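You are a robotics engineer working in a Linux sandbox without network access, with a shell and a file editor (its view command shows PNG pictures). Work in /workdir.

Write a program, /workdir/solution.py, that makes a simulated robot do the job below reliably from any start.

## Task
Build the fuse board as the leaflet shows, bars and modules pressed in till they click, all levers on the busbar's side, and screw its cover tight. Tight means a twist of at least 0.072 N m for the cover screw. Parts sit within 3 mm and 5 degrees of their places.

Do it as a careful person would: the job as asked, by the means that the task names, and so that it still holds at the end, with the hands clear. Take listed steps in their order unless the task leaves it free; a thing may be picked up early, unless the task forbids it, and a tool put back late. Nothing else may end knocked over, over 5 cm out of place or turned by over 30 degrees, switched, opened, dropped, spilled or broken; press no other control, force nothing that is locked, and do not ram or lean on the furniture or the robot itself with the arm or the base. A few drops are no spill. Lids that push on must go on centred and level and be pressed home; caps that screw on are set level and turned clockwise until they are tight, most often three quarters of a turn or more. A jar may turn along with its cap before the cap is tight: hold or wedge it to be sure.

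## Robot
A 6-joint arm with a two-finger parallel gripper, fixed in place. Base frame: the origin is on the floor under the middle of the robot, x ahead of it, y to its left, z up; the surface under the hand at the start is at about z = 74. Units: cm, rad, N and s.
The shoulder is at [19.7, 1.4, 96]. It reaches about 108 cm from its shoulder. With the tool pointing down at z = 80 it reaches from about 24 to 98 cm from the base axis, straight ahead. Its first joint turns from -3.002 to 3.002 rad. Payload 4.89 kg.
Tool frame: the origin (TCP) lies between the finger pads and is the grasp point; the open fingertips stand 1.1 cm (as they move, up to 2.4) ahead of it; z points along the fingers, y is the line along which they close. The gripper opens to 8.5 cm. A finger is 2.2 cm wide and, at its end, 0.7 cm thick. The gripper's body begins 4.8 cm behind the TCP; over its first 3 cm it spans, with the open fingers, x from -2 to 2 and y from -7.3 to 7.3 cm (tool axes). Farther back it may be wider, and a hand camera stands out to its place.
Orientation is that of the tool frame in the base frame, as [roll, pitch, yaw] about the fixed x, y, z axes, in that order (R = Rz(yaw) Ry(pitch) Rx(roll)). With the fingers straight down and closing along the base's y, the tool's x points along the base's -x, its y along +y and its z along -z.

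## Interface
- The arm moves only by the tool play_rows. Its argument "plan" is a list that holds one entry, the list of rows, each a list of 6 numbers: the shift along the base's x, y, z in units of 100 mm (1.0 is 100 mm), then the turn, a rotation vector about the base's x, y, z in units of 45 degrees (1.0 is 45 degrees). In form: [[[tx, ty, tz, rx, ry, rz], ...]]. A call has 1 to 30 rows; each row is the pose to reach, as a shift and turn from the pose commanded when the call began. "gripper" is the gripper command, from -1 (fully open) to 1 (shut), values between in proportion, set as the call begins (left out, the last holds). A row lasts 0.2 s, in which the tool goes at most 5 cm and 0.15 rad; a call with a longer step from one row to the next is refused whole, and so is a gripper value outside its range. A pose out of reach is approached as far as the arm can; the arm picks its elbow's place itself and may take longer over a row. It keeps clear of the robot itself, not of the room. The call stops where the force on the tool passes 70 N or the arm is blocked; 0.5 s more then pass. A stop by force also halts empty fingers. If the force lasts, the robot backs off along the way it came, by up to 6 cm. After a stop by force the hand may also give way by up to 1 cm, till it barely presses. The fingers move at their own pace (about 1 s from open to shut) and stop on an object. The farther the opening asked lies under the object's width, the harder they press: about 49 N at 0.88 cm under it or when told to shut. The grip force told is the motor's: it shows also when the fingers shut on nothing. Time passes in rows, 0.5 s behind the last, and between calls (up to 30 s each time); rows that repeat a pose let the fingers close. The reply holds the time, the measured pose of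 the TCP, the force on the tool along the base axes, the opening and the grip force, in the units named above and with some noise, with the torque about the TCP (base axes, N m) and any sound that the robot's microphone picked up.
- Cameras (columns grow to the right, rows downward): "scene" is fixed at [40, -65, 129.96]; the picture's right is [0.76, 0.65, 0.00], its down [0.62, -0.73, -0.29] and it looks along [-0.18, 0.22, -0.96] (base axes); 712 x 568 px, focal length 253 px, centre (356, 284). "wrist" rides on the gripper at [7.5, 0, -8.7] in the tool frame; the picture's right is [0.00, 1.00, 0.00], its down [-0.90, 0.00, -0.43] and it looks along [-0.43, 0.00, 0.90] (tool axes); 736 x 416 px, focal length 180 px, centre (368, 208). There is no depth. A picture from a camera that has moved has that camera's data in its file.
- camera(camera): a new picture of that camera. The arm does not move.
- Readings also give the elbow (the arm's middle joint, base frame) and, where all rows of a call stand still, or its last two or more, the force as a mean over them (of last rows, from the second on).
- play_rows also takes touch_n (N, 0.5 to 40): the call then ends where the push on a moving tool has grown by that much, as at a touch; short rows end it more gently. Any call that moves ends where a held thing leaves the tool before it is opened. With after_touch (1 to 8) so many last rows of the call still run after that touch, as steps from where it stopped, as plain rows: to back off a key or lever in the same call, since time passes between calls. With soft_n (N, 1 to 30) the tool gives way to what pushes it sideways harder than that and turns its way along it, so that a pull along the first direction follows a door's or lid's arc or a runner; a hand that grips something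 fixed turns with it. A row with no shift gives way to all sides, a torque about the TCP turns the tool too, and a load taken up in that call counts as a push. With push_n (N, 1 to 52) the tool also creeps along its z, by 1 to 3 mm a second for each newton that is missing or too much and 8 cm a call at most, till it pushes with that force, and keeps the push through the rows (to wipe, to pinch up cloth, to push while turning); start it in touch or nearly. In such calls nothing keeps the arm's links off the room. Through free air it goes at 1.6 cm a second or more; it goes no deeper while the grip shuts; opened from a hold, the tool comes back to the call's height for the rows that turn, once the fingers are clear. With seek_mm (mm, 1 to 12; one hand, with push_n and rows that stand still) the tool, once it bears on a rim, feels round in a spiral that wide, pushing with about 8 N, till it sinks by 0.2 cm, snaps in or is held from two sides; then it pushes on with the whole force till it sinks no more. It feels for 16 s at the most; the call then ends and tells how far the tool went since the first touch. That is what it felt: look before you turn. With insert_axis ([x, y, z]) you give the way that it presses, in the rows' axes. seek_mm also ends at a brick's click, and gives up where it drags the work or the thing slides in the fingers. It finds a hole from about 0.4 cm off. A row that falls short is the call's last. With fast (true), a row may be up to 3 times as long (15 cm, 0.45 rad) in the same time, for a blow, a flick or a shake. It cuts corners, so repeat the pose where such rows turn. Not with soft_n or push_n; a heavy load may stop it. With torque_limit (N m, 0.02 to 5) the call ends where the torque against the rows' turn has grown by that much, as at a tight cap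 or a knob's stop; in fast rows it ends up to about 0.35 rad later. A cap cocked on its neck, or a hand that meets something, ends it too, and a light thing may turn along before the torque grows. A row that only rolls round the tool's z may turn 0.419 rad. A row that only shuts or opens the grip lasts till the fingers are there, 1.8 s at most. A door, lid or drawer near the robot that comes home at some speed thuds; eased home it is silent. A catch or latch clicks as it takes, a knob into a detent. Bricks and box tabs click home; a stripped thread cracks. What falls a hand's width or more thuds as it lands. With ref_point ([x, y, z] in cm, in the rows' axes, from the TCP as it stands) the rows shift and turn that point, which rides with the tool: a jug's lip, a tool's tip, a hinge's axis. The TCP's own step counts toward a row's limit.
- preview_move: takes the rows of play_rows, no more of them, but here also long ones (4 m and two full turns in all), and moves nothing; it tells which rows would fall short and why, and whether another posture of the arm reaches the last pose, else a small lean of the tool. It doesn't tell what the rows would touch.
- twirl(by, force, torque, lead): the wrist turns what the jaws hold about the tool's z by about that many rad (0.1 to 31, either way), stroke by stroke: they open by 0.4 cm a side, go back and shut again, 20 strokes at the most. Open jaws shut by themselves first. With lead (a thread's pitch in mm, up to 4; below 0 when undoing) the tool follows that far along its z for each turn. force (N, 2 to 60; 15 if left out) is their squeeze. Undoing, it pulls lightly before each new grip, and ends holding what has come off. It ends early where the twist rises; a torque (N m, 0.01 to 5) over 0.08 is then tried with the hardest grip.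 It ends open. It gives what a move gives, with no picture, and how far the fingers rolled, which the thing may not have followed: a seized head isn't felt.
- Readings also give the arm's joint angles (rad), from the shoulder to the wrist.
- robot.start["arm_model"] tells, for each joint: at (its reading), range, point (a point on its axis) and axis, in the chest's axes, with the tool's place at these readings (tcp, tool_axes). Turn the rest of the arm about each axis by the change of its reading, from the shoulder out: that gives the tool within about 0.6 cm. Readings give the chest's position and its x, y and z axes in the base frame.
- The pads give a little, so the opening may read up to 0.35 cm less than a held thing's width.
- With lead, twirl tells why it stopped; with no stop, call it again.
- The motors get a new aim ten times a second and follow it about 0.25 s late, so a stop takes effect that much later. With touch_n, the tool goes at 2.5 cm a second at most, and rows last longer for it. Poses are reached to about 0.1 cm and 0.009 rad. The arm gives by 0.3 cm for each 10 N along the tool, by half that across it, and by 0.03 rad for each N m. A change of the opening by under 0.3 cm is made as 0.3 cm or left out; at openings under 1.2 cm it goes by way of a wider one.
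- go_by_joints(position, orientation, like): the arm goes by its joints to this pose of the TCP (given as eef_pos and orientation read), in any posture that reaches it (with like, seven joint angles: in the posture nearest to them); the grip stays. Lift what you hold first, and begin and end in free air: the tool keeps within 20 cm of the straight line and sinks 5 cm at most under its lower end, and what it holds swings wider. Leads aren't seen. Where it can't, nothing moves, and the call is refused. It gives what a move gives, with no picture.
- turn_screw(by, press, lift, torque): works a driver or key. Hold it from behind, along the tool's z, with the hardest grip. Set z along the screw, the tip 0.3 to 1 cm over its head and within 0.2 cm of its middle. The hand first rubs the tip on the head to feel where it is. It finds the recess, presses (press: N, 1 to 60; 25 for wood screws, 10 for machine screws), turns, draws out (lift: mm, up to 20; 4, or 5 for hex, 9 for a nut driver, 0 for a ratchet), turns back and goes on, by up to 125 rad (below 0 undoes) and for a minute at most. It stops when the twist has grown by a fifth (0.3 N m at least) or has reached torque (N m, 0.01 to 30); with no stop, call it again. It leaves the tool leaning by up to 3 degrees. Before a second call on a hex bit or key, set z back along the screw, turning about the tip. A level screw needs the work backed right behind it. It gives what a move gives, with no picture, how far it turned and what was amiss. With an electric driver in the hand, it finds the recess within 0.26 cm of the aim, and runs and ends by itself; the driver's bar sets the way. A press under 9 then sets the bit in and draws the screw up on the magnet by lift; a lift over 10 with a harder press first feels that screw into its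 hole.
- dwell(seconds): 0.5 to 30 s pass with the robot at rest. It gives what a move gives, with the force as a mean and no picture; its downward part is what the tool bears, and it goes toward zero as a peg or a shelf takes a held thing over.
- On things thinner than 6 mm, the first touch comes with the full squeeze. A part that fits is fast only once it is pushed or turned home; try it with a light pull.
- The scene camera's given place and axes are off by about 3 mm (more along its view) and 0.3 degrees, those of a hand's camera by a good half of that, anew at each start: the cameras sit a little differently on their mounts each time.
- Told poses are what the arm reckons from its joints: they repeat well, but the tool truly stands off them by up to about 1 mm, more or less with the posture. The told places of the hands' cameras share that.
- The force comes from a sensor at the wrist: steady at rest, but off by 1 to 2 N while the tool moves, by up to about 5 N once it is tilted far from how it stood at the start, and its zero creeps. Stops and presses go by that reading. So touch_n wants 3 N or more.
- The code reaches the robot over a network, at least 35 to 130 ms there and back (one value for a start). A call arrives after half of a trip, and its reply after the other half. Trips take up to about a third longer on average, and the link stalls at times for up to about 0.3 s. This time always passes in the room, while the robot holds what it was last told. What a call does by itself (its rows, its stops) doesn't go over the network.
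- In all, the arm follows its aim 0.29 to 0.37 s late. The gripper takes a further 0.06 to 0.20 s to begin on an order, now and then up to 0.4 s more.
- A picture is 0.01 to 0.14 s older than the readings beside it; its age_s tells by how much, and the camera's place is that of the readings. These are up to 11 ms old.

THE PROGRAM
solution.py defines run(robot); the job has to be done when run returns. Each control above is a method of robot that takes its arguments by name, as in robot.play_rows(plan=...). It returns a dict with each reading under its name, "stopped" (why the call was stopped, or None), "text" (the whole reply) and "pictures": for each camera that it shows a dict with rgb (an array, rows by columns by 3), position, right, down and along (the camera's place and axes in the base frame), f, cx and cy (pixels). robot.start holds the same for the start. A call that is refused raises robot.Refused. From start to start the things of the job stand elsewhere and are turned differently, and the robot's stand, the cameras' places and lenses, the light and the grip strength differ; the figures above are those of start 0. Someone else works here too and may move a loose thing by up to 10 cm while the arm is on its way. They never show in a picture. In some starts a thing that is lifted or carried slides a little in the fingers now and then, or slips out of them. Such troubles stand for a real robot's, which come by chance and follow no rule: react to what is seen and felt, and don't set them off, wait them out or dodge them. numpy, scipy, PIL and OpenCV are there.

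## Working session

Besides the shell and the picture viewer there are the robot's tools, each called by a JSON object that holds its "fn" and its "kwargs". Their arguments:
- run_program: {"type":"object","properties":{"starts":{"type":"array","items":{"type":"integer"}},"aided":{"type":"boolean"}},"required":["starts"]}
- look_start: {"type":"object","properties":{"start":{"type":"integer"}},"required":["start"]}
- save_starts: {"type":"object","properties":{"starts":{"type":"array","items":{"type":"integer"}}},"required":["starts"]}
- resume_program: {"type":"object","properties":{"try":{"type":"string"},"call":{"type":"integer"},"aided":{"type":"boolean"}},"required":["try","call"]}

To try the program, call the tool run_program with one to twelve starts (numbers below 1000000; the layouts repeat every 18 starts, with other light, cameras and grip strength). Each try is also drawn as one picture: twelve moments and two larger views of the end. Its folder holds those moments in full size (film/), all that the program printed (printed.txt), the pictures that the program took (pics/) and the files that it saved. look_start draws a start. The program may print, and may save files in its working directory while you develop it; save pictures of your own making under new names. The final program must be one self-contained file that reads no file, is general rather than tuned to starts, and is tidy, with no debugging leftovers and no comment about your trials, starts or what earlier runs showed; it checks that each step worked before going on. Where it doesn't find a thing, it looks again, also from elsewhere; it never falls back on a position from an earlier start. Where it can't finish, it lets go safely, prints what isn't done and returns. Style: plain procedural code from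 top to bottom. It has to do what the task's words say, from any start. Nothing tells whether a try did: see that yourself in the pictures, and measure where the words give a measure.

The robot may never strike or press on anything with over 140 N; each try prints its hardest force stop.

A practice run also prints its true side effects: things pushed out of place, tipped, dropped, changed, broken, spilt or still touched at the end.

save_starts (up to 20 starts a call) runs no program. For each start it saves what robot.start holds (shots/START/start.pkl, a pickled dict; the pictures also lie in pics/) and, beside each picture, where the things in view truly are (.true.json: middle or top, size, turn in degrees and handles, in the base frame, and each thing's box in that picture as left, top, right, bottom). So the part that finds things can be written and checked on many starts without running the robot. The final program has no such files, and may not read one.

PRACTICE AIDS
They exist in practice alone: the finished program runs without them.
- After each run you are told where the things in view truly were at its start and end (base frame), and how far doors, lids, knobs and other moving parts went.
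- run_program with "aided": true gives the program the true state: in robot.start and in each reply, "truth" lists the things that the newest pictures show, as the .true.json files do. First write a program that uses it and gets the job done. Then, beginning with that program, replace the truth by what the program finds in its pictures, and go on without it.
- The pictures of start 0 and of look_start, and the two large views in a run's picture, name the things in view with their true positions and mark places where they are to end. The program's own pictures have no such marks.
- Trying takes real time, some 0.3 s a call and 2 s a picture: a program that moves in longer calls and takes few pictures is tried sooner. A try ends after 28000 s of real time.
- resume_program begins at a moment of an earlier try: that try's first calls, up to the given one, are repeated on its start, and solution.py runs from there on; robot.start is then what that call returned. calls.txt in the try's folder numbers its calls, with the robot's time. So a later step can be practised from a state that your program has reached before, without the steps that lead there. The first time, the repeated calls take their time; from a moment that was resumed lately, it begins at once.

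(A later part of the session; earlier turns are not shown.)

```bash
cd /workdir && wc -l src/*.py && cat src/a_head.py src/b_arm.py
```

```text
   144 src/a_head.py
   189 src/b_arm.py
   113 src/c_parts.py
   315 src/d_vision.py
   246 src/e_world.py
   290 src/ee_stray.py
   240 src/f_plan.py
   211 src/g_moves.py
   173 src/h_fit.py
   148 src/i_screw.py
    48 src/z_run.py
  2117 total
"""Builds the fuse board. Lengths are in cm; poses are 4 x 4 matrices in the base frame."""
from functools import lru_cache
from itertools import takewhile

import cv2
import numpy as np
from numpy.lib.stride_tricks import sliding_window_view
from scipy.ndimage import distance_transform_edt, gaussian_filter1d
from scipy.spatial.transform import Rotation

UP = np.array([0.0, 0.0, 1.0])
AXES = np.eye(3)
NO_BOXES = np.zeros((0, 15))


class Record:
    """A few named values."""

    def __init__(self, **values):
        self.__dict__.update(values)


class Trouble(Exception):
    """A step did not work out."""


arm, world = Record(), Record()


# ---------------------------------------------------------------- geometry

def pose(turn=AXES, place=(0, 0, 0)):
    T = np.eye(4)
    T[:3, :3], T[:3, 3] = turn, place
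    return T


def shift(x=0.0, y=0.0, z=0.0):
    return pose(place=(x, y, z))


def spin(axis, degrees):
    c, s = np.cos(np.radians(degrees)), np.sin(np.radians(degrees))
    i, j = (axis + 1) % 3, (axis + 2) % 3
    T = np.eye(4)
    T[i, i], T[i, j], T[j, i], T[j, j] = c, -s, s, c
    return T


def inverse(T):
    return pose(T[:3, :3].T, -T[:3, :3].T @ T[:3, 3])


def apply(T, points):
    return np.asarray(points, float) @ T[:3, :3].T + T[:3, 3]


def unit(v):
    return np.asarray(v, float) / np.linalg.norm(v)


def rotation_vector(R):
    return Rotation.from_matrix(R).as_rotvec()


def rotation_matrix(v):
    return Rotation.from_rotvec(v).as_matrix()


def degrees_between(A, B):
    return np.degrees(np.linalg.norm(rotation_vector(A[:3, :3] @ B[:3, :3].T)))


def distance(A, B):
    return np.linalg.norm(A[:3, 3] - B[:3, 3])


def raised(T, height):
    return shift(z=height) @ T


def swung(T, centre, degrees):
    """T turned about the upright line through the centre."""
    return pose(place=centre) @ spin(2, degrees) @ pose(place=-centre) @ T


def heading(v):
    return np.degrees(np.arctan2(v[1], v[0]))


def solids(bounds, T=np.eye(4)):
    """Boxes given by their two corners, as rows of centre, half size and axes, placed at T."""
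    bounds = np.asarray(bounds, float).reshape(-1, 2, 3)
    axes = np.tile(T[:3, :3].ravel(), (len(bounds), 1))
    return np.hstack([apply(T, bounds.mean(1)), abs(bounds[:, 1] - bounds[:, 0]) / 2, axes])


def moved(T, boxes):
    axes = T[:3, :3] @ boxes[:, 6:].reshape(-1, 3, 3)
    return np.hstack([apply(T, boxes[:, :3]), boxes[:, 3:6], axes.reshape(-1, 9)])


def extent(boxes):
    """Half size of each box along the base axes."""
    return (abs(boxes[:, 6:].reshape(-1, 3, 3)) * boxes[:, None, 3:6]).sum(2)


def corners_of(boxes):
    signs = np.indices((2, 2, 2)).reshape(3, -1).T * 2 - 1
    return boxes[:, None, :3] + signs * boxes[:, None, 3:6] @ boxes[:, 6:].reshape(-1, 3, 3).transpose(0, 2, 1)


def lowest(boxes):
    return (boxes[:, 2] - extent(boxes)[:, 2]).min()


def gap(A, B, most=3.0):
    """The least distance between two sets of boxes, by separating axes; below 0 where they overlap."""
    if not len(A) or not len(B):
        return most
    apart = abs(A[:, None, :3] - B[None, :, :3]) - extent(A)[:, None] - extent(B)[None]
    i, j = np.nonzero(apart.max(2) < most)
    if not len(i):
        return most
    a, b = A[i, 6:].reshape(-1, 3, 3), B[j, 6:].reshape(-1, 3, 3)
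    ea, eb = a.transpose(0, 2, 1), b.transpose(0, 2, 1)
    axes = np.concatenate([ea, eb, np.cross(ea[:, :, None], eb[:, None]).reshape(-1, 9, 3)], 1)
    length = np.linalg.norm(axes, axis=2)
    room = abs(axes @ (A[i, :3] - B[j, :3])[:, :, None]) - abs(axes @ a) @ A[i, 3:6, None] - abs(axes @ b) @ B[j, 3:6, None]
    room = np.where(length > 0.05, room[:, :, 0] / np.maximum(length, 0.05), -np.inf)
    return min(most, room.max(1).min())


def first_hit(starts, ways, boxes, skin=0.0):
    """For each ray, after how many lengths of its way it enters a box, and which box that is."""
    if not len(boxes):
        return np.full(len(ways), np.inf), np.zeros(len(ways), int)
    axes = boxes[:, 6:].reshape(-1, 3, 3).transpose(0, 2, 1)
    start = (axes @ np.atleast_2d(starts).T - axes @ boxes[:, :3, None]).astype(np.float32)
    pace = 1 / ((axes @ ways.T).astype(np.float32) + np.float32(1e-9))
    middle, spread = -start * pace, (boxes[:, 3:6, None] + skin).astype(np.float32) * abs(pace)
    enter, leave = (middle - spread).max(1), (middle + spread).min(1)
    enter[(enter >= leave) | (leave <= 0)] = np.inf
    return enter.min(0), enter.argmin(0)

# ---------------------------------------------------------------- the arm and its hand

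UPPER_ARM, FOREARM, WRIST_SIDE, WRIST_OUT, TOOL_LENGTH = 42.5, 39.2, 13.4, 10.0, 24.2
JOINT_LOW = np.array([-1.84, -1.6, 0.22, -1.1, 0.22, -2.98])
JOINT_HIGH = np.array([2.9, 1.9, 2.75, 4.7, 2.9, 2.98])
FLIP = np.diag([-1.0, 1.0, -1.0])
FULL_OPENING = 8.52
PAD = 1.1
SPRING = 0.03
CAMERA = np.array([7.5, 0.0, -8.7])


def joints_for(T):
    """The six joint angles that put the tool at T (one pose or many), the elbow up; the arm is straight where T is too far."""
    x, y, z = np.moveaxis(T[..., :3, 3] - TOOL_LENGTH * T[..., :3, 2] - arm.base, -1, 0)
    out = np.sqrt(np.maximum(x ** 2 + y ** 2 - WRIST_SIDE ** 2, 1.0))
    q1 = np.arctan2(y, x) - np.arctan2(WRIST_SIDE, out)
    R = np.moveaxis(T[..., :3, :3] @ FLIP, (-2, -1), (0, 1))
    ahead, aside = np.cos(q1) * R[0] + np.sin(q1) * R[1], np.cos(q1) * R[1] - np.sin(q1) * R[0]
    pitch, roll, q6 = np.arctan2(ahead[2], R[2, 2]), -np.arcsin(np.clip(aside[2], -1, 1)), -np.arctan2(aside[0], aside[1])
    out, high = out - WRIST_OUT * np.cos(pitch), z + WRIST_OUT * np.sin(pitch)
    q3 = np.arccos(np.clip((out ** 2 + high ** 2 - UPPER_ARM ** 2 - FOREARM ** 2) / (2 * UPPER_ARM * FOREARM), -1, 1))
    q2 = np.arctan2(out, high) - np.arctan2(FOREARM * np.sin(q3), UPPER_ARM + FOREARM * np.cos(q3))
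    return np.stack([q1, q2, q3, q2 + q3 - pitch, np.pi / 2 - roll, q6], -1)


def links_at(q):
    """Frames of the forearm's end, of the wrist's middle and of the tool at these joint angles."""
    d = np.degrees(q)
    forearm = (pose(place=arm.base) @ spin(2, d[0]) @ spin(1, d[1]) @ shift(z=UPPER_ARM)
               @ spin(1, d[2]) @ shift(z=FOREARM))
    wrist = forearm @ spin(1, -d[3]) @ shift(y=WRIST_SIDE)
    return forearm, wrist, wrist @ shift(x=WRIST_OUT) @ spin(0, 90 - d[4]) @ pose(FLIP) @ spin(2, d[5]) @ shift(z=TOOL_LENGTH)


def reachable(T):
    q = joints_for(T)
    return ((q > JOINT_LOW) & (q < JOINT_HIGH)).all(-1)


def strain(T):
    """Grows as the joints near their limits and as the tool leans."""
    q = joints_for(T)
    return np.exp(-3 * np.minimum(q - JOINT_LOW, JOINT_HIGH - q)).sum(-1) + 1 + T[..., 2, 2]


def fingertip(opening):
    """How far the fingertips stand ahead of the TCP."""
    return np.sqrt(5.715 ** 2 - ((opening - 1.1) / 2) ** 2) - 3.255


def pads(opening):
    y, z = opening / 2, fingertip(opening)
    return solids([[(-PAD, s * y, z - 3.75), (PAD, s * (y + 0.7), z)] for s in (-1, 1)])


@lru_cache(maxsize=200)
def hand(opening):
    """The gripper's outline in the tool frame."""
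    y, z = opening / 2, fingertip(opening)
    bounds = [[(-2, -4.2, -10.3), (2, 4.2, -7)], [(-2, -2.5, -7), (2, 2.5, -4.8)],
              [(-5.7, -1.8, -13.2), (-3, 1.8, -8.4)], [(3, -0.8, -13.6), (7.5, 0.8, -11)]]
    parts = [pads(opening), solids([(-1.75, -1.8, -3.4), (1.75, 1.8, -0.1)], pose(place=CAMERA) @ spin(1, -25.5))]
    parts += [solids([(-3.9, -1.6, -29), (3.9, 1.6, -10.2)], spin(2, a)) for a in (0, 45, 90, 135)]
    for s in (-1, 1):
        bounds += [[(-0.8, s * y, z - 3.9), (0.8, s * (y + 1.25), z - 0.6)]]
        knuckle, elbow = (y + 2.2, z - 5.0), (5.9 + 0.6 * min(opening / 4, 1), -7.0 - 0.31 * opening)
        for start, end, half_x, half in (((1.3, -7.8), (y + 0.75, z - 4.3), 2.0, 0.6), (knuckle, elbow, 1.3, 0.85),
                                         ((y + 0.8, z - 4.7), knuckle, 1.3, 0.7), ((3.1, -8.4), elbow, 1.0, 0.85)):
            way = np.subtract(end, start) * (s, 1)
            along = shift(0, s * start[0], start[1]) @ spin(0, heading(way))
            parts.append(solids([(-half_x, -half, -half), (half_x, np.linalg.norm(way) + half, half)], along))
    return np.vstack(parts + [solids(bounds)])


def arm_outline(T):
    forearm, wrist, _ = links_at(joints_for(T))
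    return np.vstack([solids([(-4, -5.5, -FOREARM), (4, 7, 4)], forearm), solids([(-5.5, -7, -4), (14, 4, 4)], wrist)])


def tool_down(place, camera_heading):
    """The tool pointing straight down, with its camera on the side given in degrees."""
    return pose(place=place) @ spin(2, camera_heading + 180) @ pose(FLIP)


def note(reply):
    arm.reply = reply
    arm.at = pose(Rotation.from_euler("xyz", reply["orientation"]).as_matrix(), reply["eef_pos"])
    arm.opening = reply["gripper_width"]
    arm.force = np.array(reply.get("mean force", reply["contact_force"]))
    arm.heard += " ".join(line for line in reply["text"].splitlines() if line.startswith("heard"))


def play(poses, **options):
    """Moves the tool through the poses, one to a row. Returns whether it got to the last one."""
    for first in range(0, len(poses), 30):
        part = poses[first:first + 30]
        rows = [np.r_[(T[:3, 3] - arm.aim[:3, 3]) / 10, rotation_vector(T[:3, :3] @ arm.aim[:3, :3].T) / (np.pi / 4)].tolist()
                for T in part]
        try:
            note(arm.robot.play_rows(plan=[rows], **options))
        except arm.robot.Refused as refusal:
            raise Trouble(f"a move was refused: {refusal}")
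        if arm.reply["stopped"] or "out of reach" in arm.reply["text"]:
            arm.aim = arm.at
            if arm.held and "left the tool" in str(arm.reply["stopped"]):
                arm.slipped = True
                check_hold()
            return False
        arm.aim = part[-1]
    return True


def line(A, B, step=4.0):
    way, turn = B[:3, 3] - A[:3, 3], rotation_vector(B[:3, :3] @ A[:3, :3].T)
    count = max(1, int(np.ceil(max(np.linalg.norm(way) / step, np.linalg.norm(turn) / 0.12))))
    return [pose(rotation_matrix(turn * k / count) @ A[:3, :3], A[:3, 3] + way * k / count) for k in range(1, count + 1)]


def glide(T, step=4.0):
    return play(line(arm.aim, T, step) + [T])


def settle(T):
    """Brings the tool to T in free air. The arm moves in steps of 1 mm and half a degree; a greater miss is taken out."""
    for _ in range(3):
        glide(T, 1.0)
        if abs(arm.at - T)[:3, 3].max() < 0.085 and np.degrees(abs(rotation_vector(arm.at[:3, :3] @ T[:3, :3].T))).max() < 0.35:
            return
        arm.aim = arm.at


def feel(T, newtons=5.0, step=0.4):
    """Moves slowly to T. Returns whether the tool touched something on its way."""
    start = arm.aim[:3, 3]
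    if play(line(arm.aim, T, step), touch_n=newtons):
        return False
    if "row's line" in arm.reply["text"]:
        way = unit(T[:3, 3] - start)
        arm.aim = pose(T[:3, :3], start + way * (way @ (arm.at[:3, 3] - start)))
    return True


def set_opening(opening, rows=1):
    play([arm.aim] * rows, gripper=float(np.clip(1 - 2 * opening / FULL_OPENING, -1, 1)))


def grasping_outline():
    """The hand with what it holds, in the tool frame."""
    return np.vstack([hand(arm.opening), arm.load])


def above(T, outline, level):
    """T raised till the outline, given in the tool frame, and the wrist are over the level."""
    return raised(T, max(0.0, level - min(lowest(moved(T, outline)), lowest(arm_outline(T)))))


def hover(T):
    """T raised till the hand and its load pass over everything."""
    return above(T, grasping_outline(), free_level())


def route(A, B):
    """Poses from A up over everything, across by the joints, and down to B."""
    outline, level = grasping_outline(), free_level()
    tall = np.vstack([NO_BOXES] + [moved(t.pose, t.kind.bulk) for t in world.things if t.kind is LEAFLET])

    def inside(T):
        for _ in range(20):
            if joints_for(T)[2] > JOINT_LOW[2] and gap(np.vstack([moved(T, outline), arm_outline(T)]), tall) >= 3:
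                break
            T = shift(*1.5 * unit((arm.base - T[:3, 3]) * (1, 1, 0))) @ T
        return T

    first, last = above(A, outline, level), above(B, outline, level)
    start, end = joints_for(first), joints_for(last)
    count = int(np.ceil(abs(end - start).max() / 0.1))
    corners = [inside(above(links_at(start + (end - start) * k / count)[2], outline, level)) for k in range(1, count)]
    poses = []
    for corner in [first, first] + corners + [last, last, B]:
        poses += line(poses[-1] if poses else A, corner)
    return poses


def travel(T):
    """Takes the tool and its load to T by way of free air."""
    if not play(route(arm.aim, T)):
        raise Trouble("the arm was stopped on its way: " + str(arm.reply["stopped"] or "out of reach"))
```

```bash
cd /workdir && cat src/c_parts.py src/d_vision.py
```

```text
# ---------------------------------------------------------------- the parts

WOOD, ORANGE, RED, YELLOW, GREEN, BLUE, PALE, DARK, STEEL, BRASS, HOLE, PLAIN, NOT_WOOD, WARMTH, UNSEEN = range(15)


def block(colour, x, y, z):
    """A coloured box. Each extent is a half size or a pair of bounds."""
    return colour, np.transpose([(-s, s) if np.isscalar(s) else sorted(s) for s in (x, y, z)])


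def decal(colour, x, y, z):
    return block(colour, x, y, (z - 0.04, z + 0.002))


def around(middle, half):
    return middle - half, middle + half


def mirrored(axis, *blocks):
    return list(blocks) + [(colour, np.sort(bounds * (1 - 2 * AXES[axis]), 0)) for colour, bounds in blocks]


def edges_of(colours, bounds, spacing):
    """Points along the edges that show, and the direction of the edge at each."""
    points, ways = [], []
    for low, high in bounds:
        for a, b, c in ((0, 1, 2), (1, 2, 0), (2, 0, 1)):
            if high[a] - low[a] < 0.25:
                continue
            count = max(1, int((high[a] - low[a]) / spacing))
            along = low[a] + (np.arange(count) + 0.5) / count * (high[a] - low[a])
            for u in (low[b], high[b]):
                for v in (low[c], high[c]):
                    on = along[:, None] * AXES[a] + u * AXES[b] + v * AXES[c]
                    probes = on[:, None, None] + 0.03 * np.array([[i * AXES[b] + j * AXES[c]] for i in (-1, 1) for j in (-1, 1)])
                    inside = ((probes > bounds[:, 0]) & (probes < bounds[:, 1])).all(3)
                    paint = np.where(inside.any(2), colours[::-1][inside[:, :, ::-1].argmax(2)], -1)
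                    filled, ordered = (paint >= 0).sum(1), np.sort(paint, 1)
                    shows = (filled % 2 == 1) | ((filled == 2) & (ordered[:, 2] != ordered[:, 3]))
                    points.append(on[shows])
                    ways.append(np.tile(AXES[a], (shows.sum(), 1)))
    return np.vstack(points), np.vstack(ways)


def kind_of(name, blocks, rests, grain=0.25):
    """A kind of thing: how it looks, the room that it takes, and the ways in which it can rest on the bench."""
    colours, bounds = np.array([b[0] for b in blocks]), np.array([b[1] for b in blocks])
    boxes, shown = solids(bounds), colours != UNSEEN
    bulk = boxes[boxes[:, 3:6].min(1) > 0.05]
    middle = (bounds.min((0, 1)) + bounds.max((0, 1))) / 2
    rests = [shift(*-apply(T, middle)[:2], T[2, 3] or -lowest(moved(T, bulk))) @ pose(T[:3, :3]) for T in rests]
    points, ways = edges_of(colours[shown], bounds[shown], 1.2 * grain)
    return Record(name=name, blocks=blocks, boxes=boxes[shown], colours=colours[shown], bulk=bulk, points=points, ways=ways,
                           middle=middle, radius=np.linalg.norm(bounds.max((0, 1)) - middle), rests=rests, grain=grain, grasps=[])


def module(name, half, colour):
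    return kind_of(name, [block(PALE, half, 4.09, (0.48, 4.68)), block(PALE, half, 2.22, (4.68, 7.0)),
                          *mirrored(1, block(PALE, half, (1.82, 4.09), (0, 0.48))),
                          block(colour, half - 0.21, (-1.5, -0.42), (7.0, 7.75)), decal(colour, half - 0.1, (0.2, 0.9), 7.0)],
                   [UPRIGHT, spin(1, 90), spin(1, -90)])


def bar(name, colour):
    """From above, the body shows too little beside the brass for its colour to be seen."""
    heads = [decal(PLAIN, around(0.885 * (k - 3.5), 0.26), 0.26, 2.44) for k in range(8)]
    return kind_of(name, [block(colour, 4.0, 0.6, (0, 1.5)), decal(BRASS, 4.0, 0.6, 1.5), block(BRASS, 3.7, 0.45, (1.5, 2.4)), *heads],
                   [UPRIGHT, spin(0, 90)])


def trough(colour, x, y, half):
    return ([block(colour, around(x, half + 0.22), around(y + s * 0.8, 0.11), (1.6, 3.7)) for s in (-1, 1)]
            + [block(colour, around(x + s * (half + 0.11), 0.11), around(y, 0.69), (1.6, 3.7)) for s in (-1, 1)]
            + [block(colour, around(x, half), around(y, 0.69), (1.6, 3.25))])


UPRIGHT = np.eye(4)
MARKS = [(GREEN, -7.2, 0.7), (GREEN, -5.4, 0.7), (BLUE, -3.6, 0.7), (BLUE, -1.8, 0.7),
         (ORANGE, 0, 0.7), (ORANGE, 1.8, 0.7), (YELLOW, 4.5, 1.6), (RED, 8.1, 1.6)]
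CASE = kind_of("case", [
    block(WOOD, 15, 11.2, (0, 1.3)), block(PALE, 13, 10, (1.3, 1.6)), block(PALE, 13, (-10, -9.73), (1.6, 7.4)),
    block(PALE, 13, (9.73, 10), (1.6, 4.4)), block(PALE, 4.2, (9.73, 10), (4.4, 7.4)), block(PALE, 10, 1.7, (1.6, 3.04)),
    *mirrored(0, block(PALE, (12.73, 13), 9.73, (1.6, 7.4)), block(PALE, (7.8, 13), (9.73, 10), (4.4, 7.4)),
              block(PALE, (10, 10.57), 1.9, (1.6, 4.55)), block(UNSEEN, around(11.7, 0.5), 0.5, (1.6, 7.4))),
    *trough(GREEN, -5.6, 6.6, 4.1), *trough(BLUE, 5.6, 6.6, 4.1), *trough(PALE, -1.8, -6.6, 7.59),
    *[decal(colour, around(x, half), 1.2, 3.04) for colour, x, half in MARKS]], [UPRIGHT], 0.5)
COVER = kind_of("cover", [
    *mirrored(1, block(PALE, 13.42, (2.42, 10.4), (0.8, 1.1)), block(PALE, 10, (2.43, 3.31), (1.1, 2.6)),
              block(PALE, 13.42, (10.15, 10.4), (0, 0.8))),
    *mirrored(0, block(PALE, (10.09, 13.42), 2.42, (0.8, 1.1)), block(PALE, (13.17, 13.42), 10.15, (0, 0.8))),
    decal(YELLOW, 10.05, (-9.32, -6.81), 1.1)], [UPRIGHT], 0.5)
BUSBAR = kind_of("busbar", [
    block(DARK, 7.5, 0.6, (0, 1.6)), block(ORANGE, 7.2, 0.25, (1.6, 1.9)), block(UNSEEN, 7.5, 0.6, (1.6, 2.6)),
    *[block(ORANGE, around(1.8 * k - 6.3, 0.27), 0.25, (1.9, 2.6)) for k in range(8)]], [UPRIGHT, spin(0, 90), spin(1, 90)])
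ENTRY = kind_of("cable entry", [*mirrored(1, block(DARK, 2.3, (0.22, 0.69), (0, 3.4))), block(DARK, 1.71, 0.22, (0.4, 3.4))],
                [UPRIGHT, spin(0, 90)])
BLANK = kind_of("blanking module", [block(PALE, 0.88, 2.22, (0.48, 6.95)), *mirrored(1, block(PLAIN, 0.88, (1.82, 2.22), (0, 0.48)))],
                [UPRIGHT, spin(1, 90)])
EARTH_BAR, NEUTRAL_BAR = bar("earth bar", GREEN), bar("neutral bar", BLUE)
MAIN_SWITCH, LEAKAGE_SWITCH = module("main switch", 1.78, RED), module("earth leakage switch", 1.78, YELLOW)
ORANGE_BREAKER, BLUE_BREAKER, GREEN_BREAKER = (module(name + " lever breaker", 0.88, colour)
                                               for name, colour in (("orange", ORANGE), ("blue", BLUE), ("green", GREEN)))
SCREW = kind_of("screw", [block(STEEL, 0.02, 0.4, 0.155), block(STEEL, 0.02, 0.2, (-1.355, -0.155)),
                          block(UNSEEN, 0.4, 0.4, 0.155), block(UNSEEN, 0.2, 0.2, (-1.355, -0.155))],
                [shift(z=0.42) @ spin(1, 80.5)], 0.15)
DRIVER = kind_of("screwdriver", [
    block(STEEL, 0.02, 0.25, (0, 10.2)), block(YELLOW, 0.02, 1.3, (10.2, 12.7)), block(DARK, 0.02, 1.55, (12.7, 19.2)),
    block(YELLOW, 0.02, 1.4, (19.2, 20.7)), block(UNSEEN, 0.25, 0.25, (0, 10.2)), block(UNSEEN, 1.6, 1.6, (10.2, 20.7))],
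    [shift(z=0.535) @ spin(1, 86.9)], 0.32)
SCREW_STAND = kind_of("screw stand", [block(WOOD, 3.7, 1.7, (0, 1.2)), *mirrored(0, decal(HOLE, around(2, 0.25), 0.25, 1.2))], [UPRIGHT])
LEAFLET = kind_of("leaflet", [block(PALE, 21, (0, 33), (-0.4, 0))], [spin(0, 60)], 1.0)


# ---------------------------------------------------------------- seeing

HUES = [(24, 28, 39, 43), (8, 13, 25, 29), (-30, -15, 8, 13), (39, 44, 75, 90), (75, 95, 150, 170), (190, 205, 240, 260)]
WOOD_TINT = np.float32([1.21, 1.0, 0.74])
ON_BENCH = np.eye(6)[[0, 1, 5]]


def ramp(values, zero, one):
    return np.clip((values - zero) / (one - zero), 0, 1)


def rays(view, u, v):
    """The directions in which a view's pixels look."""
    ahead = np.stack(np.broadcast_arrays((u - view.centre[0]) / view.f, (v - view.centre[1]) / view.f, 1.0), -1)
    return ahead @ eye_of(view)[:3, :3].T


def eye_of(view):
    return view.told @ world.mount[view.camera]


def project(view, points):
    seen = apply(inverse(eye_of(view)), points)
    return view.f * seen[..., :2] / np.maximum(seen[..., 2:], 0.01) + view.centre


def sample(image, pixels, how=cv2.INTER_LINEAR):
    pixels = np.float32(pixels).reshape(len(pixels), -1, 2)
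    return cv2.remap(image, pixels, None, how)


def balance(view):
    """Gains that take the camera's colour cast out, judged by the wood of the bench."""
    hue, strength, light = cv2.split(cv2.cvtColor(view.rgb, cv2.COLOR_RGB2HSV))
    wood = (abs(hue - 32) < 14) & (abs(strength - 0.46) < 0.14) & (light > 50) & (light < 245) & (view.weight > 0.2 * view.weight.max())
    tints = world.tints[view.camera]
    if wood.mean() > 0.02 and len(tints) < 12:
        tints.append(np.median(view.rgb[wood] / view.rgb[wood][:, 1:2], 0))
    return WOOD_TINT / np.median(tints, 0) if tints else np.ones(3, np.float32)


def shades_of(view):
    """How much each pixel looks like each of the colours. In a glare, orange takes on the hue of wood."""
    rgb = view.rgb * (1 + (balance(view) - 1) * ramp(view.rgb[..., 1:2], 255, 235))
    hue, strength, _ = cv2.split(cv2.cvtColor(rgb, cv2.COLOR_RGB2HSV))
    hue[hue > 300] -= 360
    coloured = ramp(strength + 0.07 * (abs(hue - 30) > 20), 0.2, 0.33)
    shades = [coloured * ramp(hue, a, b) * ramp(hue, d, c) for a, b, c, d in HUES]
    glaring = shades[WOOD] * ramp(view.rgb[..., 0], 244, 252)
    shades[ORANGE] = np.maximum(shades[ORANGE], glaring * ramp(cv2.blur(glaring, (41, 41)), 0.4, 0.2))
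    wood, warmth = shades[WOOD] * ramp(strength, 0.56, 0.48), rgb[..., 0] - rgb[..., 2]

    def against_wood(image, width):
        usual = (image * wood * view.weight).sum() / ((wood * view.weight).sum() + 1e-6) + 0.01
        return image * (cv2.blur(wood, (width, width)) + 0.01) / (cv2.blur(image * wood, (width, width)) + 0.01 * usual)

    light = against_wood(rgb.mean(2), 61)
    pale = (1 - coloured) * ramp(light, 0.55, 0.9)
    dark = np.maximum((1 - coloured) * ramp(light, 1.05, 0.75), ramp(light, 0.55, 0.35) * ramp(strength, 0.55, 0.38))
    steel = ramp(against_wood(warmth, 21), 0.85, 0.5) * ramp(against_wood(strength, 21), 0.97, 0.8)
    brass = ramp(hue, 28, 34) * ramp(hue, 65, 55) * ramp(strength, 0.4, 0.52)
    hole = ramp(light / (cv2.erode(light, cv2.circle(np.zeros((9, 9), np.uint8), (4, 4), 4, 1)) + 0.01), 0.95, 0.7)
    not_wood = 1 - ramp(strength, 0.17, 0.27) * ramp(abs(hue - 32), 14, 9) * ramp(np.maximum(light, strength), 0.28, 0.38)
    shades += [pale, dark, steel, brass, hole, np.maximum(1 - coloured, dark), not_wood, shades[WOOD] * ramp(warmth, 0, 150)]
    return [np.uint8(255 * shade) for shade in shades]


def view_of(camera, picture):
    """A picture with its camera's pose, its colours, and a weight for each pixel by how sharply it sees from above."""
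    told = pose(np.column_stack([picture["right"], picture["down"], picture["along"]]), picture["position"])
    robot = np.vstack([moved(arm.at, hand(arm.opening)), arm_outline(arm.at) if camera == "scene" else NO_BOXES])
    view = Record(camera=camera, tool=arm.aim, told=told, f=picture["f"], centre=np.array([picture["cx"], picture["cy"]]) - 0.5,
                           rgb=cv2.GaussianBlur(np.float32(picture["rgb"]), (0, 0), 0.6),
                           robot=robot[np.linalg.norm(robot[:, :3] - told[:3, 3], axis=1) > 2.5])
    rows, columns = view.rgb.shape[:2]
    ways = rays(view, np.arange(1.5, columns, 4), np.arange(1.5, rows, 4)[:, None])
    free = np.isinf(first_hit(told[:3, 3], ways.reshape(-1, 3), np.vstack([view.robot, moved(arm.at, arm.load)]))[0]).reshape(ways.shape[:2])
    steep = np.maximum(-ways[..., 2], 0) / np.linalg.norm(ways, axis=2)
    weight = free * steep ** 6 * (view.f / max(told[2, 3] - world.bench, 20)) ** 2 / 30
    view.weight = cv2.resize(np.float32(weight), (columns, rows))
    view.shades = shades_of(view)
    return view


def plan_view(views, colour, corner, size, grain):
    """A map of one colour in the level plane through the corner, blended from the views."""
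    total, weights = np.zeros(size[::-1], np.float32), 1e-4
    for view in views:
        lens = np.array([[view.f, 0, view.centre[0]], [0, view.f, view.centre[1]], [0, 0, 1]])
        warp = lens @ (inverse(eye_of(view)) @ pose(grain * AXES, corner))[:3, [0, 1, 3]]
        shade, weight = (cv2.warpPerspective(image, warp, size, flags=cv2.WARP_INVERSE_MAP | cv2.INTER_LINEAR)
                         for image in (view.shades[colour], view.weight))
        total += shade * weight
        weights += weight
    return total / weights / 255


def footprints(shapes, low, size, grain):
    """A map from the corner low on, with 1 under each set of points."""
    marks = np.zeros(size[::-1], np.uint8)
    for points in shapes:
        cv2.fillConvexPoly(marks, cv2.convexHull(np.int32(np.round((points[:, :2] - low) / grain))), 1)
    return marks


def pattern(kind, rest):
    """The thing seen from above: points with their colours, in groups; the last group rings it and should differ."""
    boxes, step = moved(rest, kind.boxes), kind.grain / 2
    ring = max(3, round(0.42 / step) * (kind is SCREW))
    line_up = np.arange(-kind.radius - (ring + 3) * step, kind.radius + (ring + 3) * step, step)
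    starts = np.stack(np.broadcast_arrays(line_up, line_up[:, None], 50.0), -1) + apply(rest, kind.middle)
    drop, index = first_hit(starts.reshape(-1, 3), np.tile(-UP, (starts.size // 3, 1)), boxes)
    empty = (np.isinf(drop) | (kind.colours[index] == WOOD)).reshape(starts.shape[:2])
    away, nearest = distance_transform_edt(empty, return_indices=True)
    colours = kind.colours[index].reshape(empty.shape)[tuple(nearest)]
    starts[..., 2] -= drop.reshape(empty.shape)[tuple(nearest)]
    groups = []
    for colour in np.unique(kind.colours):
        depth = distance_transform_edt(~empty & (colours == colour))
        if depth.max() > 1:
            groups.append(depth >= min(np.percentile(depth[depth > 0], 75), 2))
    colours[empty & np.isin(colours, (BRASS, STEEL, DARK))] = NOT_WOOD if kind is SCREW else PLAIN
    groups = [np.c_[starts[group], colours[group]] for group in groups + [(away >= ring) & (away <= ring + 1)]]
    return [group[np.unique(np.int32(np.arange(40) * 0.618 % 1 * len(group)))] for group in groups]


def agreement(kind, means):
    """One score from the mean shade of each group of a pattern. A screw is told from an edge by the bare wood all round it."""
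    return np.prod([mean + 0.03 for mean in means[:-1]], 0) ** (1 / (len(means) - 1)) * (1 - means[-1]) ** (4 if kind is SCREW else 1)


def search(kind, rest, views, low, high, count, others):
    """The poses between two corners of the bench where the thing's pattern suits the views best."""
    grain, groups, maps = kind.grain, pattern(kind, rest), {}
    edge = int(kind.radius / grain) + 6
    columns, rows = np.int32((high - low) / grain)
    for group in groups:
        group[:, 2] = np.round(group[:, 2] / grain) * grain
        for height, colour in set(map(tuple, group[:, 2:])) - set(maps):
            maps[height, colour] = plan_view(views, int(colour), np.r_[low - edge * grain, world.bench + height],
                                             (columns + 2 * edge, rows + 2 * edge), grain)
    free = cv2.dilate(footprints([world.outline], low, (columns, rows), grain), None, iterations=int(1 / grain))
    free &= ~footprints(corners_of(others[others[:, 2] < world.bench + 8]), low, (columns, rows), grain)
    found = []
    for half_turn in (0, 180):
        best, best_yaw = np.zeros((2, rows, columns), np.float32)
        for yaw in range(half_turn, half_turn + 180, 5):
            means = []
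            for group in groups:
                cells = np.int32(np.round(apply(spin(2, yaw), group[:, :3]) / grain)) + edge
                total = np.zeros_like(best)
                for (i, j, _), key in zip(cells, group[:, 2:]):
                    total += maps[tuple(key)][j:j + rows, i:i + columns]
                means.append(total / len(group))
            score = agreement(kind, means) * free
            best_yaw[score > best] = yaw
            best = np.maximum(best, score)
        for j, i in np.argwhere((best >= cv2.dilate(best, np.ones((9, 9)))) & (best > 0.15)):
            found.append((best[j, i], shift(*(low + grain * np.array([i, j])), world.bench) @ spin(2, best_yaw[j, i]) @ rest))
    return [T for _, T in sorted(found, key=lambda f: -f[0])[:count]]


def in_sight(view, points, boxes):
    """Which points lie in the picture, hidden neither by the robot nor by the boxes."""
    eye, pixels = eye_of(view)[:3, 3], project(view, points)
    seen = ((pixels > 6) & (pixels < 2 * view.centre - 6)).all(1)
    if seen.any():
        ways, middle = eye - points[seen], points[seen].mean(0)
        share = np.clip((boxes[:, :3] - middle) @ (eye - middle) / np.sum((eye - middle) ** 2), 0, 1)
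        aside = np.linalg.norm(boxes[:, :3] - middle - share[:, None] * (eye - middle), axis=1)
        near = aside < np.linalg.norm(boxes[:, 3:6], axis=1) + np.linalg.norm(points[seen] - middle, axis=1).max()
        seen[seen] = first_hit(points[seen], ways, np.vstack([view.robot, boxes[near]]), -0.025)[0] > 1
    return seen


def edge_profiles(kind, T, views, others, reach):
    """For each edge point in sight, the contrast across the edge in quarter pixels,
    and how fast the point moves that way with a twist of the thing and with one of the camera."""
    points, ways, middle = apply(T, kind.points), kind.ways @ T[:3, :3].T, apply(T, kind.middle)
    steps, boxes = np.arange(-reach - 0.5, reach + 0.6, 0.25), np.vstack([moved(T, kind.boxes), others])
    contrasts, rates = [np.zeros((0, len(steps) - 4))], [np.zeros((0, 12))]
    for view in views:
        along, eye = project(view, points + 0.01 * ways) - project(view, points), eye_of(view)
        seen = in_sight(view, points, boxes) & (np.linalg.norm(along, axis=1) > 0.016)
        if not seen.any():
            continue
        at, along = points[seen], along[seen] / np.linalg.norm(along[seen], axis=1)[:, None]
        pixels, across = project(view, at), along[:, ::-1] * (-1, 1)
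        strip = sum(sample(view.rgb, (pixels + k * along)[:, None] + across[:, None] * steps[:, None], cv2.INTER_CUBIC) for k in (-1, 0, 1))
        contrasts.append(np.linalg.norm(strip[:, 4:] - strip[:, :-4], axis=2) / (strip.mean((1, 2)) + 60)[:, None])
        rate = np.stack([((project(view, at + 0.001 * way) - pixels) * across).sum(1) / 0.001 for way in AXES], 1)
        rates.append(np.c_[rate, np.cross(at - middle, rate), -rate @ eye[:3, :3], np.cross(rate, at - eye[:3, 3]) @ eye[:3, :3]])
    return np.vstack(contrasts), np.vstack(rates)


def nearest_edges(contrast, reach):
    """How many pixels off the likeliest edge lies in each profile, and how clear it is."""
    steps = np.linspace(-reach, reach, contrast.shape[1])[1:-1]
    peaks = (contrast[:, 1:-1] >= contrast[:, :-2]) & (contrast[:, 1:-1] > contrast[:, 2:])
    peak = (peaks * np.sqrt(contrast[:, 1:-1]) * np.exp(-0.5 * (steps / (0.6 * reach)) ** 2)).argmax(1)
    before, top, after = (contrast[np.arange(len(peak)), peak + k] for k in range(3))
    return steps[peak] + 0.125 * (before - after) / np.minimum(before - 2 * top + after, -1e-4), peaks.any(1) * ramp(top, 0.03, 0.2)


def robust_solution(A, miss, weight, scale, doubt):
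    """Least squares that gives way to outliers; doubt is how far each unknown may be expected to be off."""
    x = np.zeros(A.shape[1])
    for width in (3, 2, 1, 1, 1):
        trust = weight ** 2 / (1 + ((miss - A @ x) / (width * scale)) ** 2) / (4 * scale) ** 2
        x = np.linalg.solve(A.T @ (A * trust[:, None]) + np.diag(1 / doubt ** 2), A.T @ (trust * miss))
    return x


def twisted(T, twist, about=np.zeros(3)):
    return pose(rotation_matrix(twist[3:]), about + twist[:3]) @ pose(place=-about) @ T


def align(kind, T, views, others, slack, freedom=ON_BENCH):
    """Tries all small moves of a pose, up to slack in each of three ways, and takes the one that meets the most edges."""
    sizes = np.where(freedom[:, 3:].any(1), slack / kind.radius * 1.5, slack)
    twists = (np.indices((11, 11, 11)).reshape(3, -1).T / 5 - 1) * sizes @ freedom
    contrast, rates = edge_profiles(kind, T, views, others, 20)
    if not len(contrast):
        return T
    keep = slice(None, None, 1 + len(contrast) // 1000)
    blur = 4 * np.clip(0.12 * slack * np.median(np.linalg.norm(rates[:, :3], axis=1)), 0.3, 2)
    ridges = gaussian_filter1d(np.sqrt(np.minimum(contrast[keep], 0.5)), blur, axis=1)
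    cells = np.clip(np.int32(4 * (rates[keep, :6] @ twists.T + 20) + 0.5), 0, ridges.shape[1] - 1)
    return twisted(T, twists[np.take_along_axis(ridges, cells, 1).sum(0).argmax()], apply(T, kind.middle))


def fit(kind, T, views, others=NO_BOXES, freedom=ON_BENCH, reaches=(2.5, 1.5, 1.5), mount=False):
    """Moves a pose, by the twists allowed, till the thing's edges lie on those in the views. Also gives the share that do."""
    doubt = np.r_[np.where(freedom[:, 3:].any(1), 0.1, 0.5), [0.2] * 3, [0.004] * 3]
    for reach in reaches:
        contrast, rates = edge_profiles(kind, T, views, others, reach)
        miss, weight = nearest_edges(contrast, reach)
        A = np.c_[rates[:, :6] @ freedom.T, rates[:, 6:] * mount]
        x = robust_solution(A, miss, weight, 0.15 * reach, doubt)
        T = twisted(T, x[:-6] @ freedom, apply(T, kind.middle))
        world.mount["wrist"] = world.mount["wrist"] @ twisted(np.eye(4), x[-6:])
    return T, (np.sqrt(weight) * (abs(miss - A @ x) < 0.6)).sum() / (len(miss) + 5)


def repeats(kind, T):
    """Whether the thing, seen from above, has a row of like edges along its length."""
    return abs(T[2, 0]) < 0.5 if kind is BUSBAR else kind in (EARTH_BAR, NEUTRAL_BAR) and T[2, 2] > 0.5


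def best_along(kind, T, view, others):
    """Of the fits along a bar's length, gives the one whose blocks, as flat colours, explain the view best."""
    reach = 4.5 if kind is BUSBAR else 3.0
    margin = (reach + 0.3, 0.1, 0.1)
    window = project(view, corners_of(solids([kind.points.min(0) - margin, kind.points.max(0) + margin], T))[0])
    rows, columns = np.nonzero(footprints([window], 0, view.weight.shape[::-1], 1) & (view.weight > 0))
    rows, columns = rows[::1 + len(rows) // 2500], columns[::1 + len(rows) // 2500]
    red, green, blue = np.log(view.rgb[rows, columns].T + 15)

    def explained(S):
        far, index = first_hit(eye_of(view)[:3, 3], rays(view, columns, rows), moved(S, kind.boxes))
        labels = np.where(np.isinf(far), 0, index + 1)
        return sum((np.bincount(labels, tone) ** 2 / np.maximum(np.bincount(labels), 1)).sum() for tone in (red - green, blue - green, green / 3))

    return max((fit(kind, T @ shift(x), [view], others)[0] for x in np.arange(-reach, reach + 0.1, 0.3)), key=explained)


def right_way_up(T, views, others):
    """A cable entry's pose, or the same upside down, whichever has its two pale spots where the views show them: nearer to its top."""
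    angles = np.arange(0, 2 * np.pi, 0.3)
    rim, ways = (np.stack([np.cos(a), 0 * a, np.sin(a)], 1) for a in (angles, angles + np.pi / 2))
    spots = Record(points=np.vstack([0.75 * rim + (x, y, 1.9) for x in (-1, 1) for y in (-0.69, 0.69)]), ways=np.tile(ways, (4, 1)),
                   boxes=ENTRY.boxes, middle=ENTRY.middle)
    return max((T, T @ shift(z=3.4) @ spin(1, 180)), key=lambda S: edge_profiles(spots, S, views, others, 1)[0].max(1).sum())


def register(kind, T, views, others, slack):
    """The best fit within about slack of a pose, and the share of its edges that the views bear out."""
    return max((fit(kind, S, views, others) for S in (T, align(kind, T, views, others, slack))), key=lambda f: f[1])


def screw_in(view, place, others):
    """The pose of a screw that lies near a place, from its outline against the wood; None if no outline there is a screw's.
    Unlike a smear of paint, a screw has darker wood about it."""
    low, grain, fits = place[:2] - 3.6, 0.04, []
    steel, grid = plan_view([view], STEEL, np.r_[low, world.bench + 0.33], (180, 180), grain), (np.indices((61, 61)).T - 30) * grain
    for yaw in range(0, 360, 4):
        x, y = np.moveaxis(grid @ spin(2, yaw)[:2, :2], -1, 0)
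        off = np.minimum(0.36 * (np.hypot((x - 0.5) / 0.34, y / 0.42) - 1), np.maximum(abs(x + 0.2) - 0.56, abs(y) - 0.23))
        inside, ring = ramp(off, 0.04, -0.04), ramp(off, -0.04, 0.04) * ramp(off, 0.24, 0.16)
        _, score, _, cell = cv2.minMaxLoc(cv2.filter2D(steel, -1, inside / inside.sum() - ring / ring.sum())[30:-30, 30:-30])
        fits.append((score, low + grain * np.add(cell, 30), yaw, off < 0.2))
    for score, middle, yaw, near in sorted(fits, key=lambda f: -f[0]):
        T = shift(*middle, world.bench) @ spin(2, yaw) @ SCREW.rests[0]
        light = sample(view.rgb, project(view, np.dstack([grid + middle, np.full(near.shape, world.bench + 0.33)]))).mean(2)
        if score > 0.61 and np.percentile(light[near], 15) < 0.92 * np.median(light) and gap(moved(T, SCREW.bulk), others) > -0.2:
            return T
    return None


def likeness(kind, T, views, others=NO_BOXES):
    """How well the colours in the views bear out that the thing is at T."""
    groups = pattern(kind, pose(T[:3, :3]))
    members = np.concatenate([[k] * len(group) for k, group in enumerate(groups)]).astype(int)
    points, colours = np.vstack(groups)[:, :3] + T[:3, 3], np.int32(np.vstack(groups)[:, 3])
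    shade, weights = np.zeros((2, len(points)))
    for view in views:
        pixels = project(view, points)
        weight = sample(view.weight, pixels)[:, 0] * in_sight(view, points + 0.05 * UP, np.vstack([moved(T, kind.boxes), others]))
        for colour in set(colours):
            shade += (colours == colour) * weight * sample(view.shades[colour], pixels)[:, 0] / 255
        weights += weight
    shade, weights = (np.bincount(members, values, len(groups)) for values in (shade, weights))
    return agreement(kind, shade / (weights + 1e-6))
```

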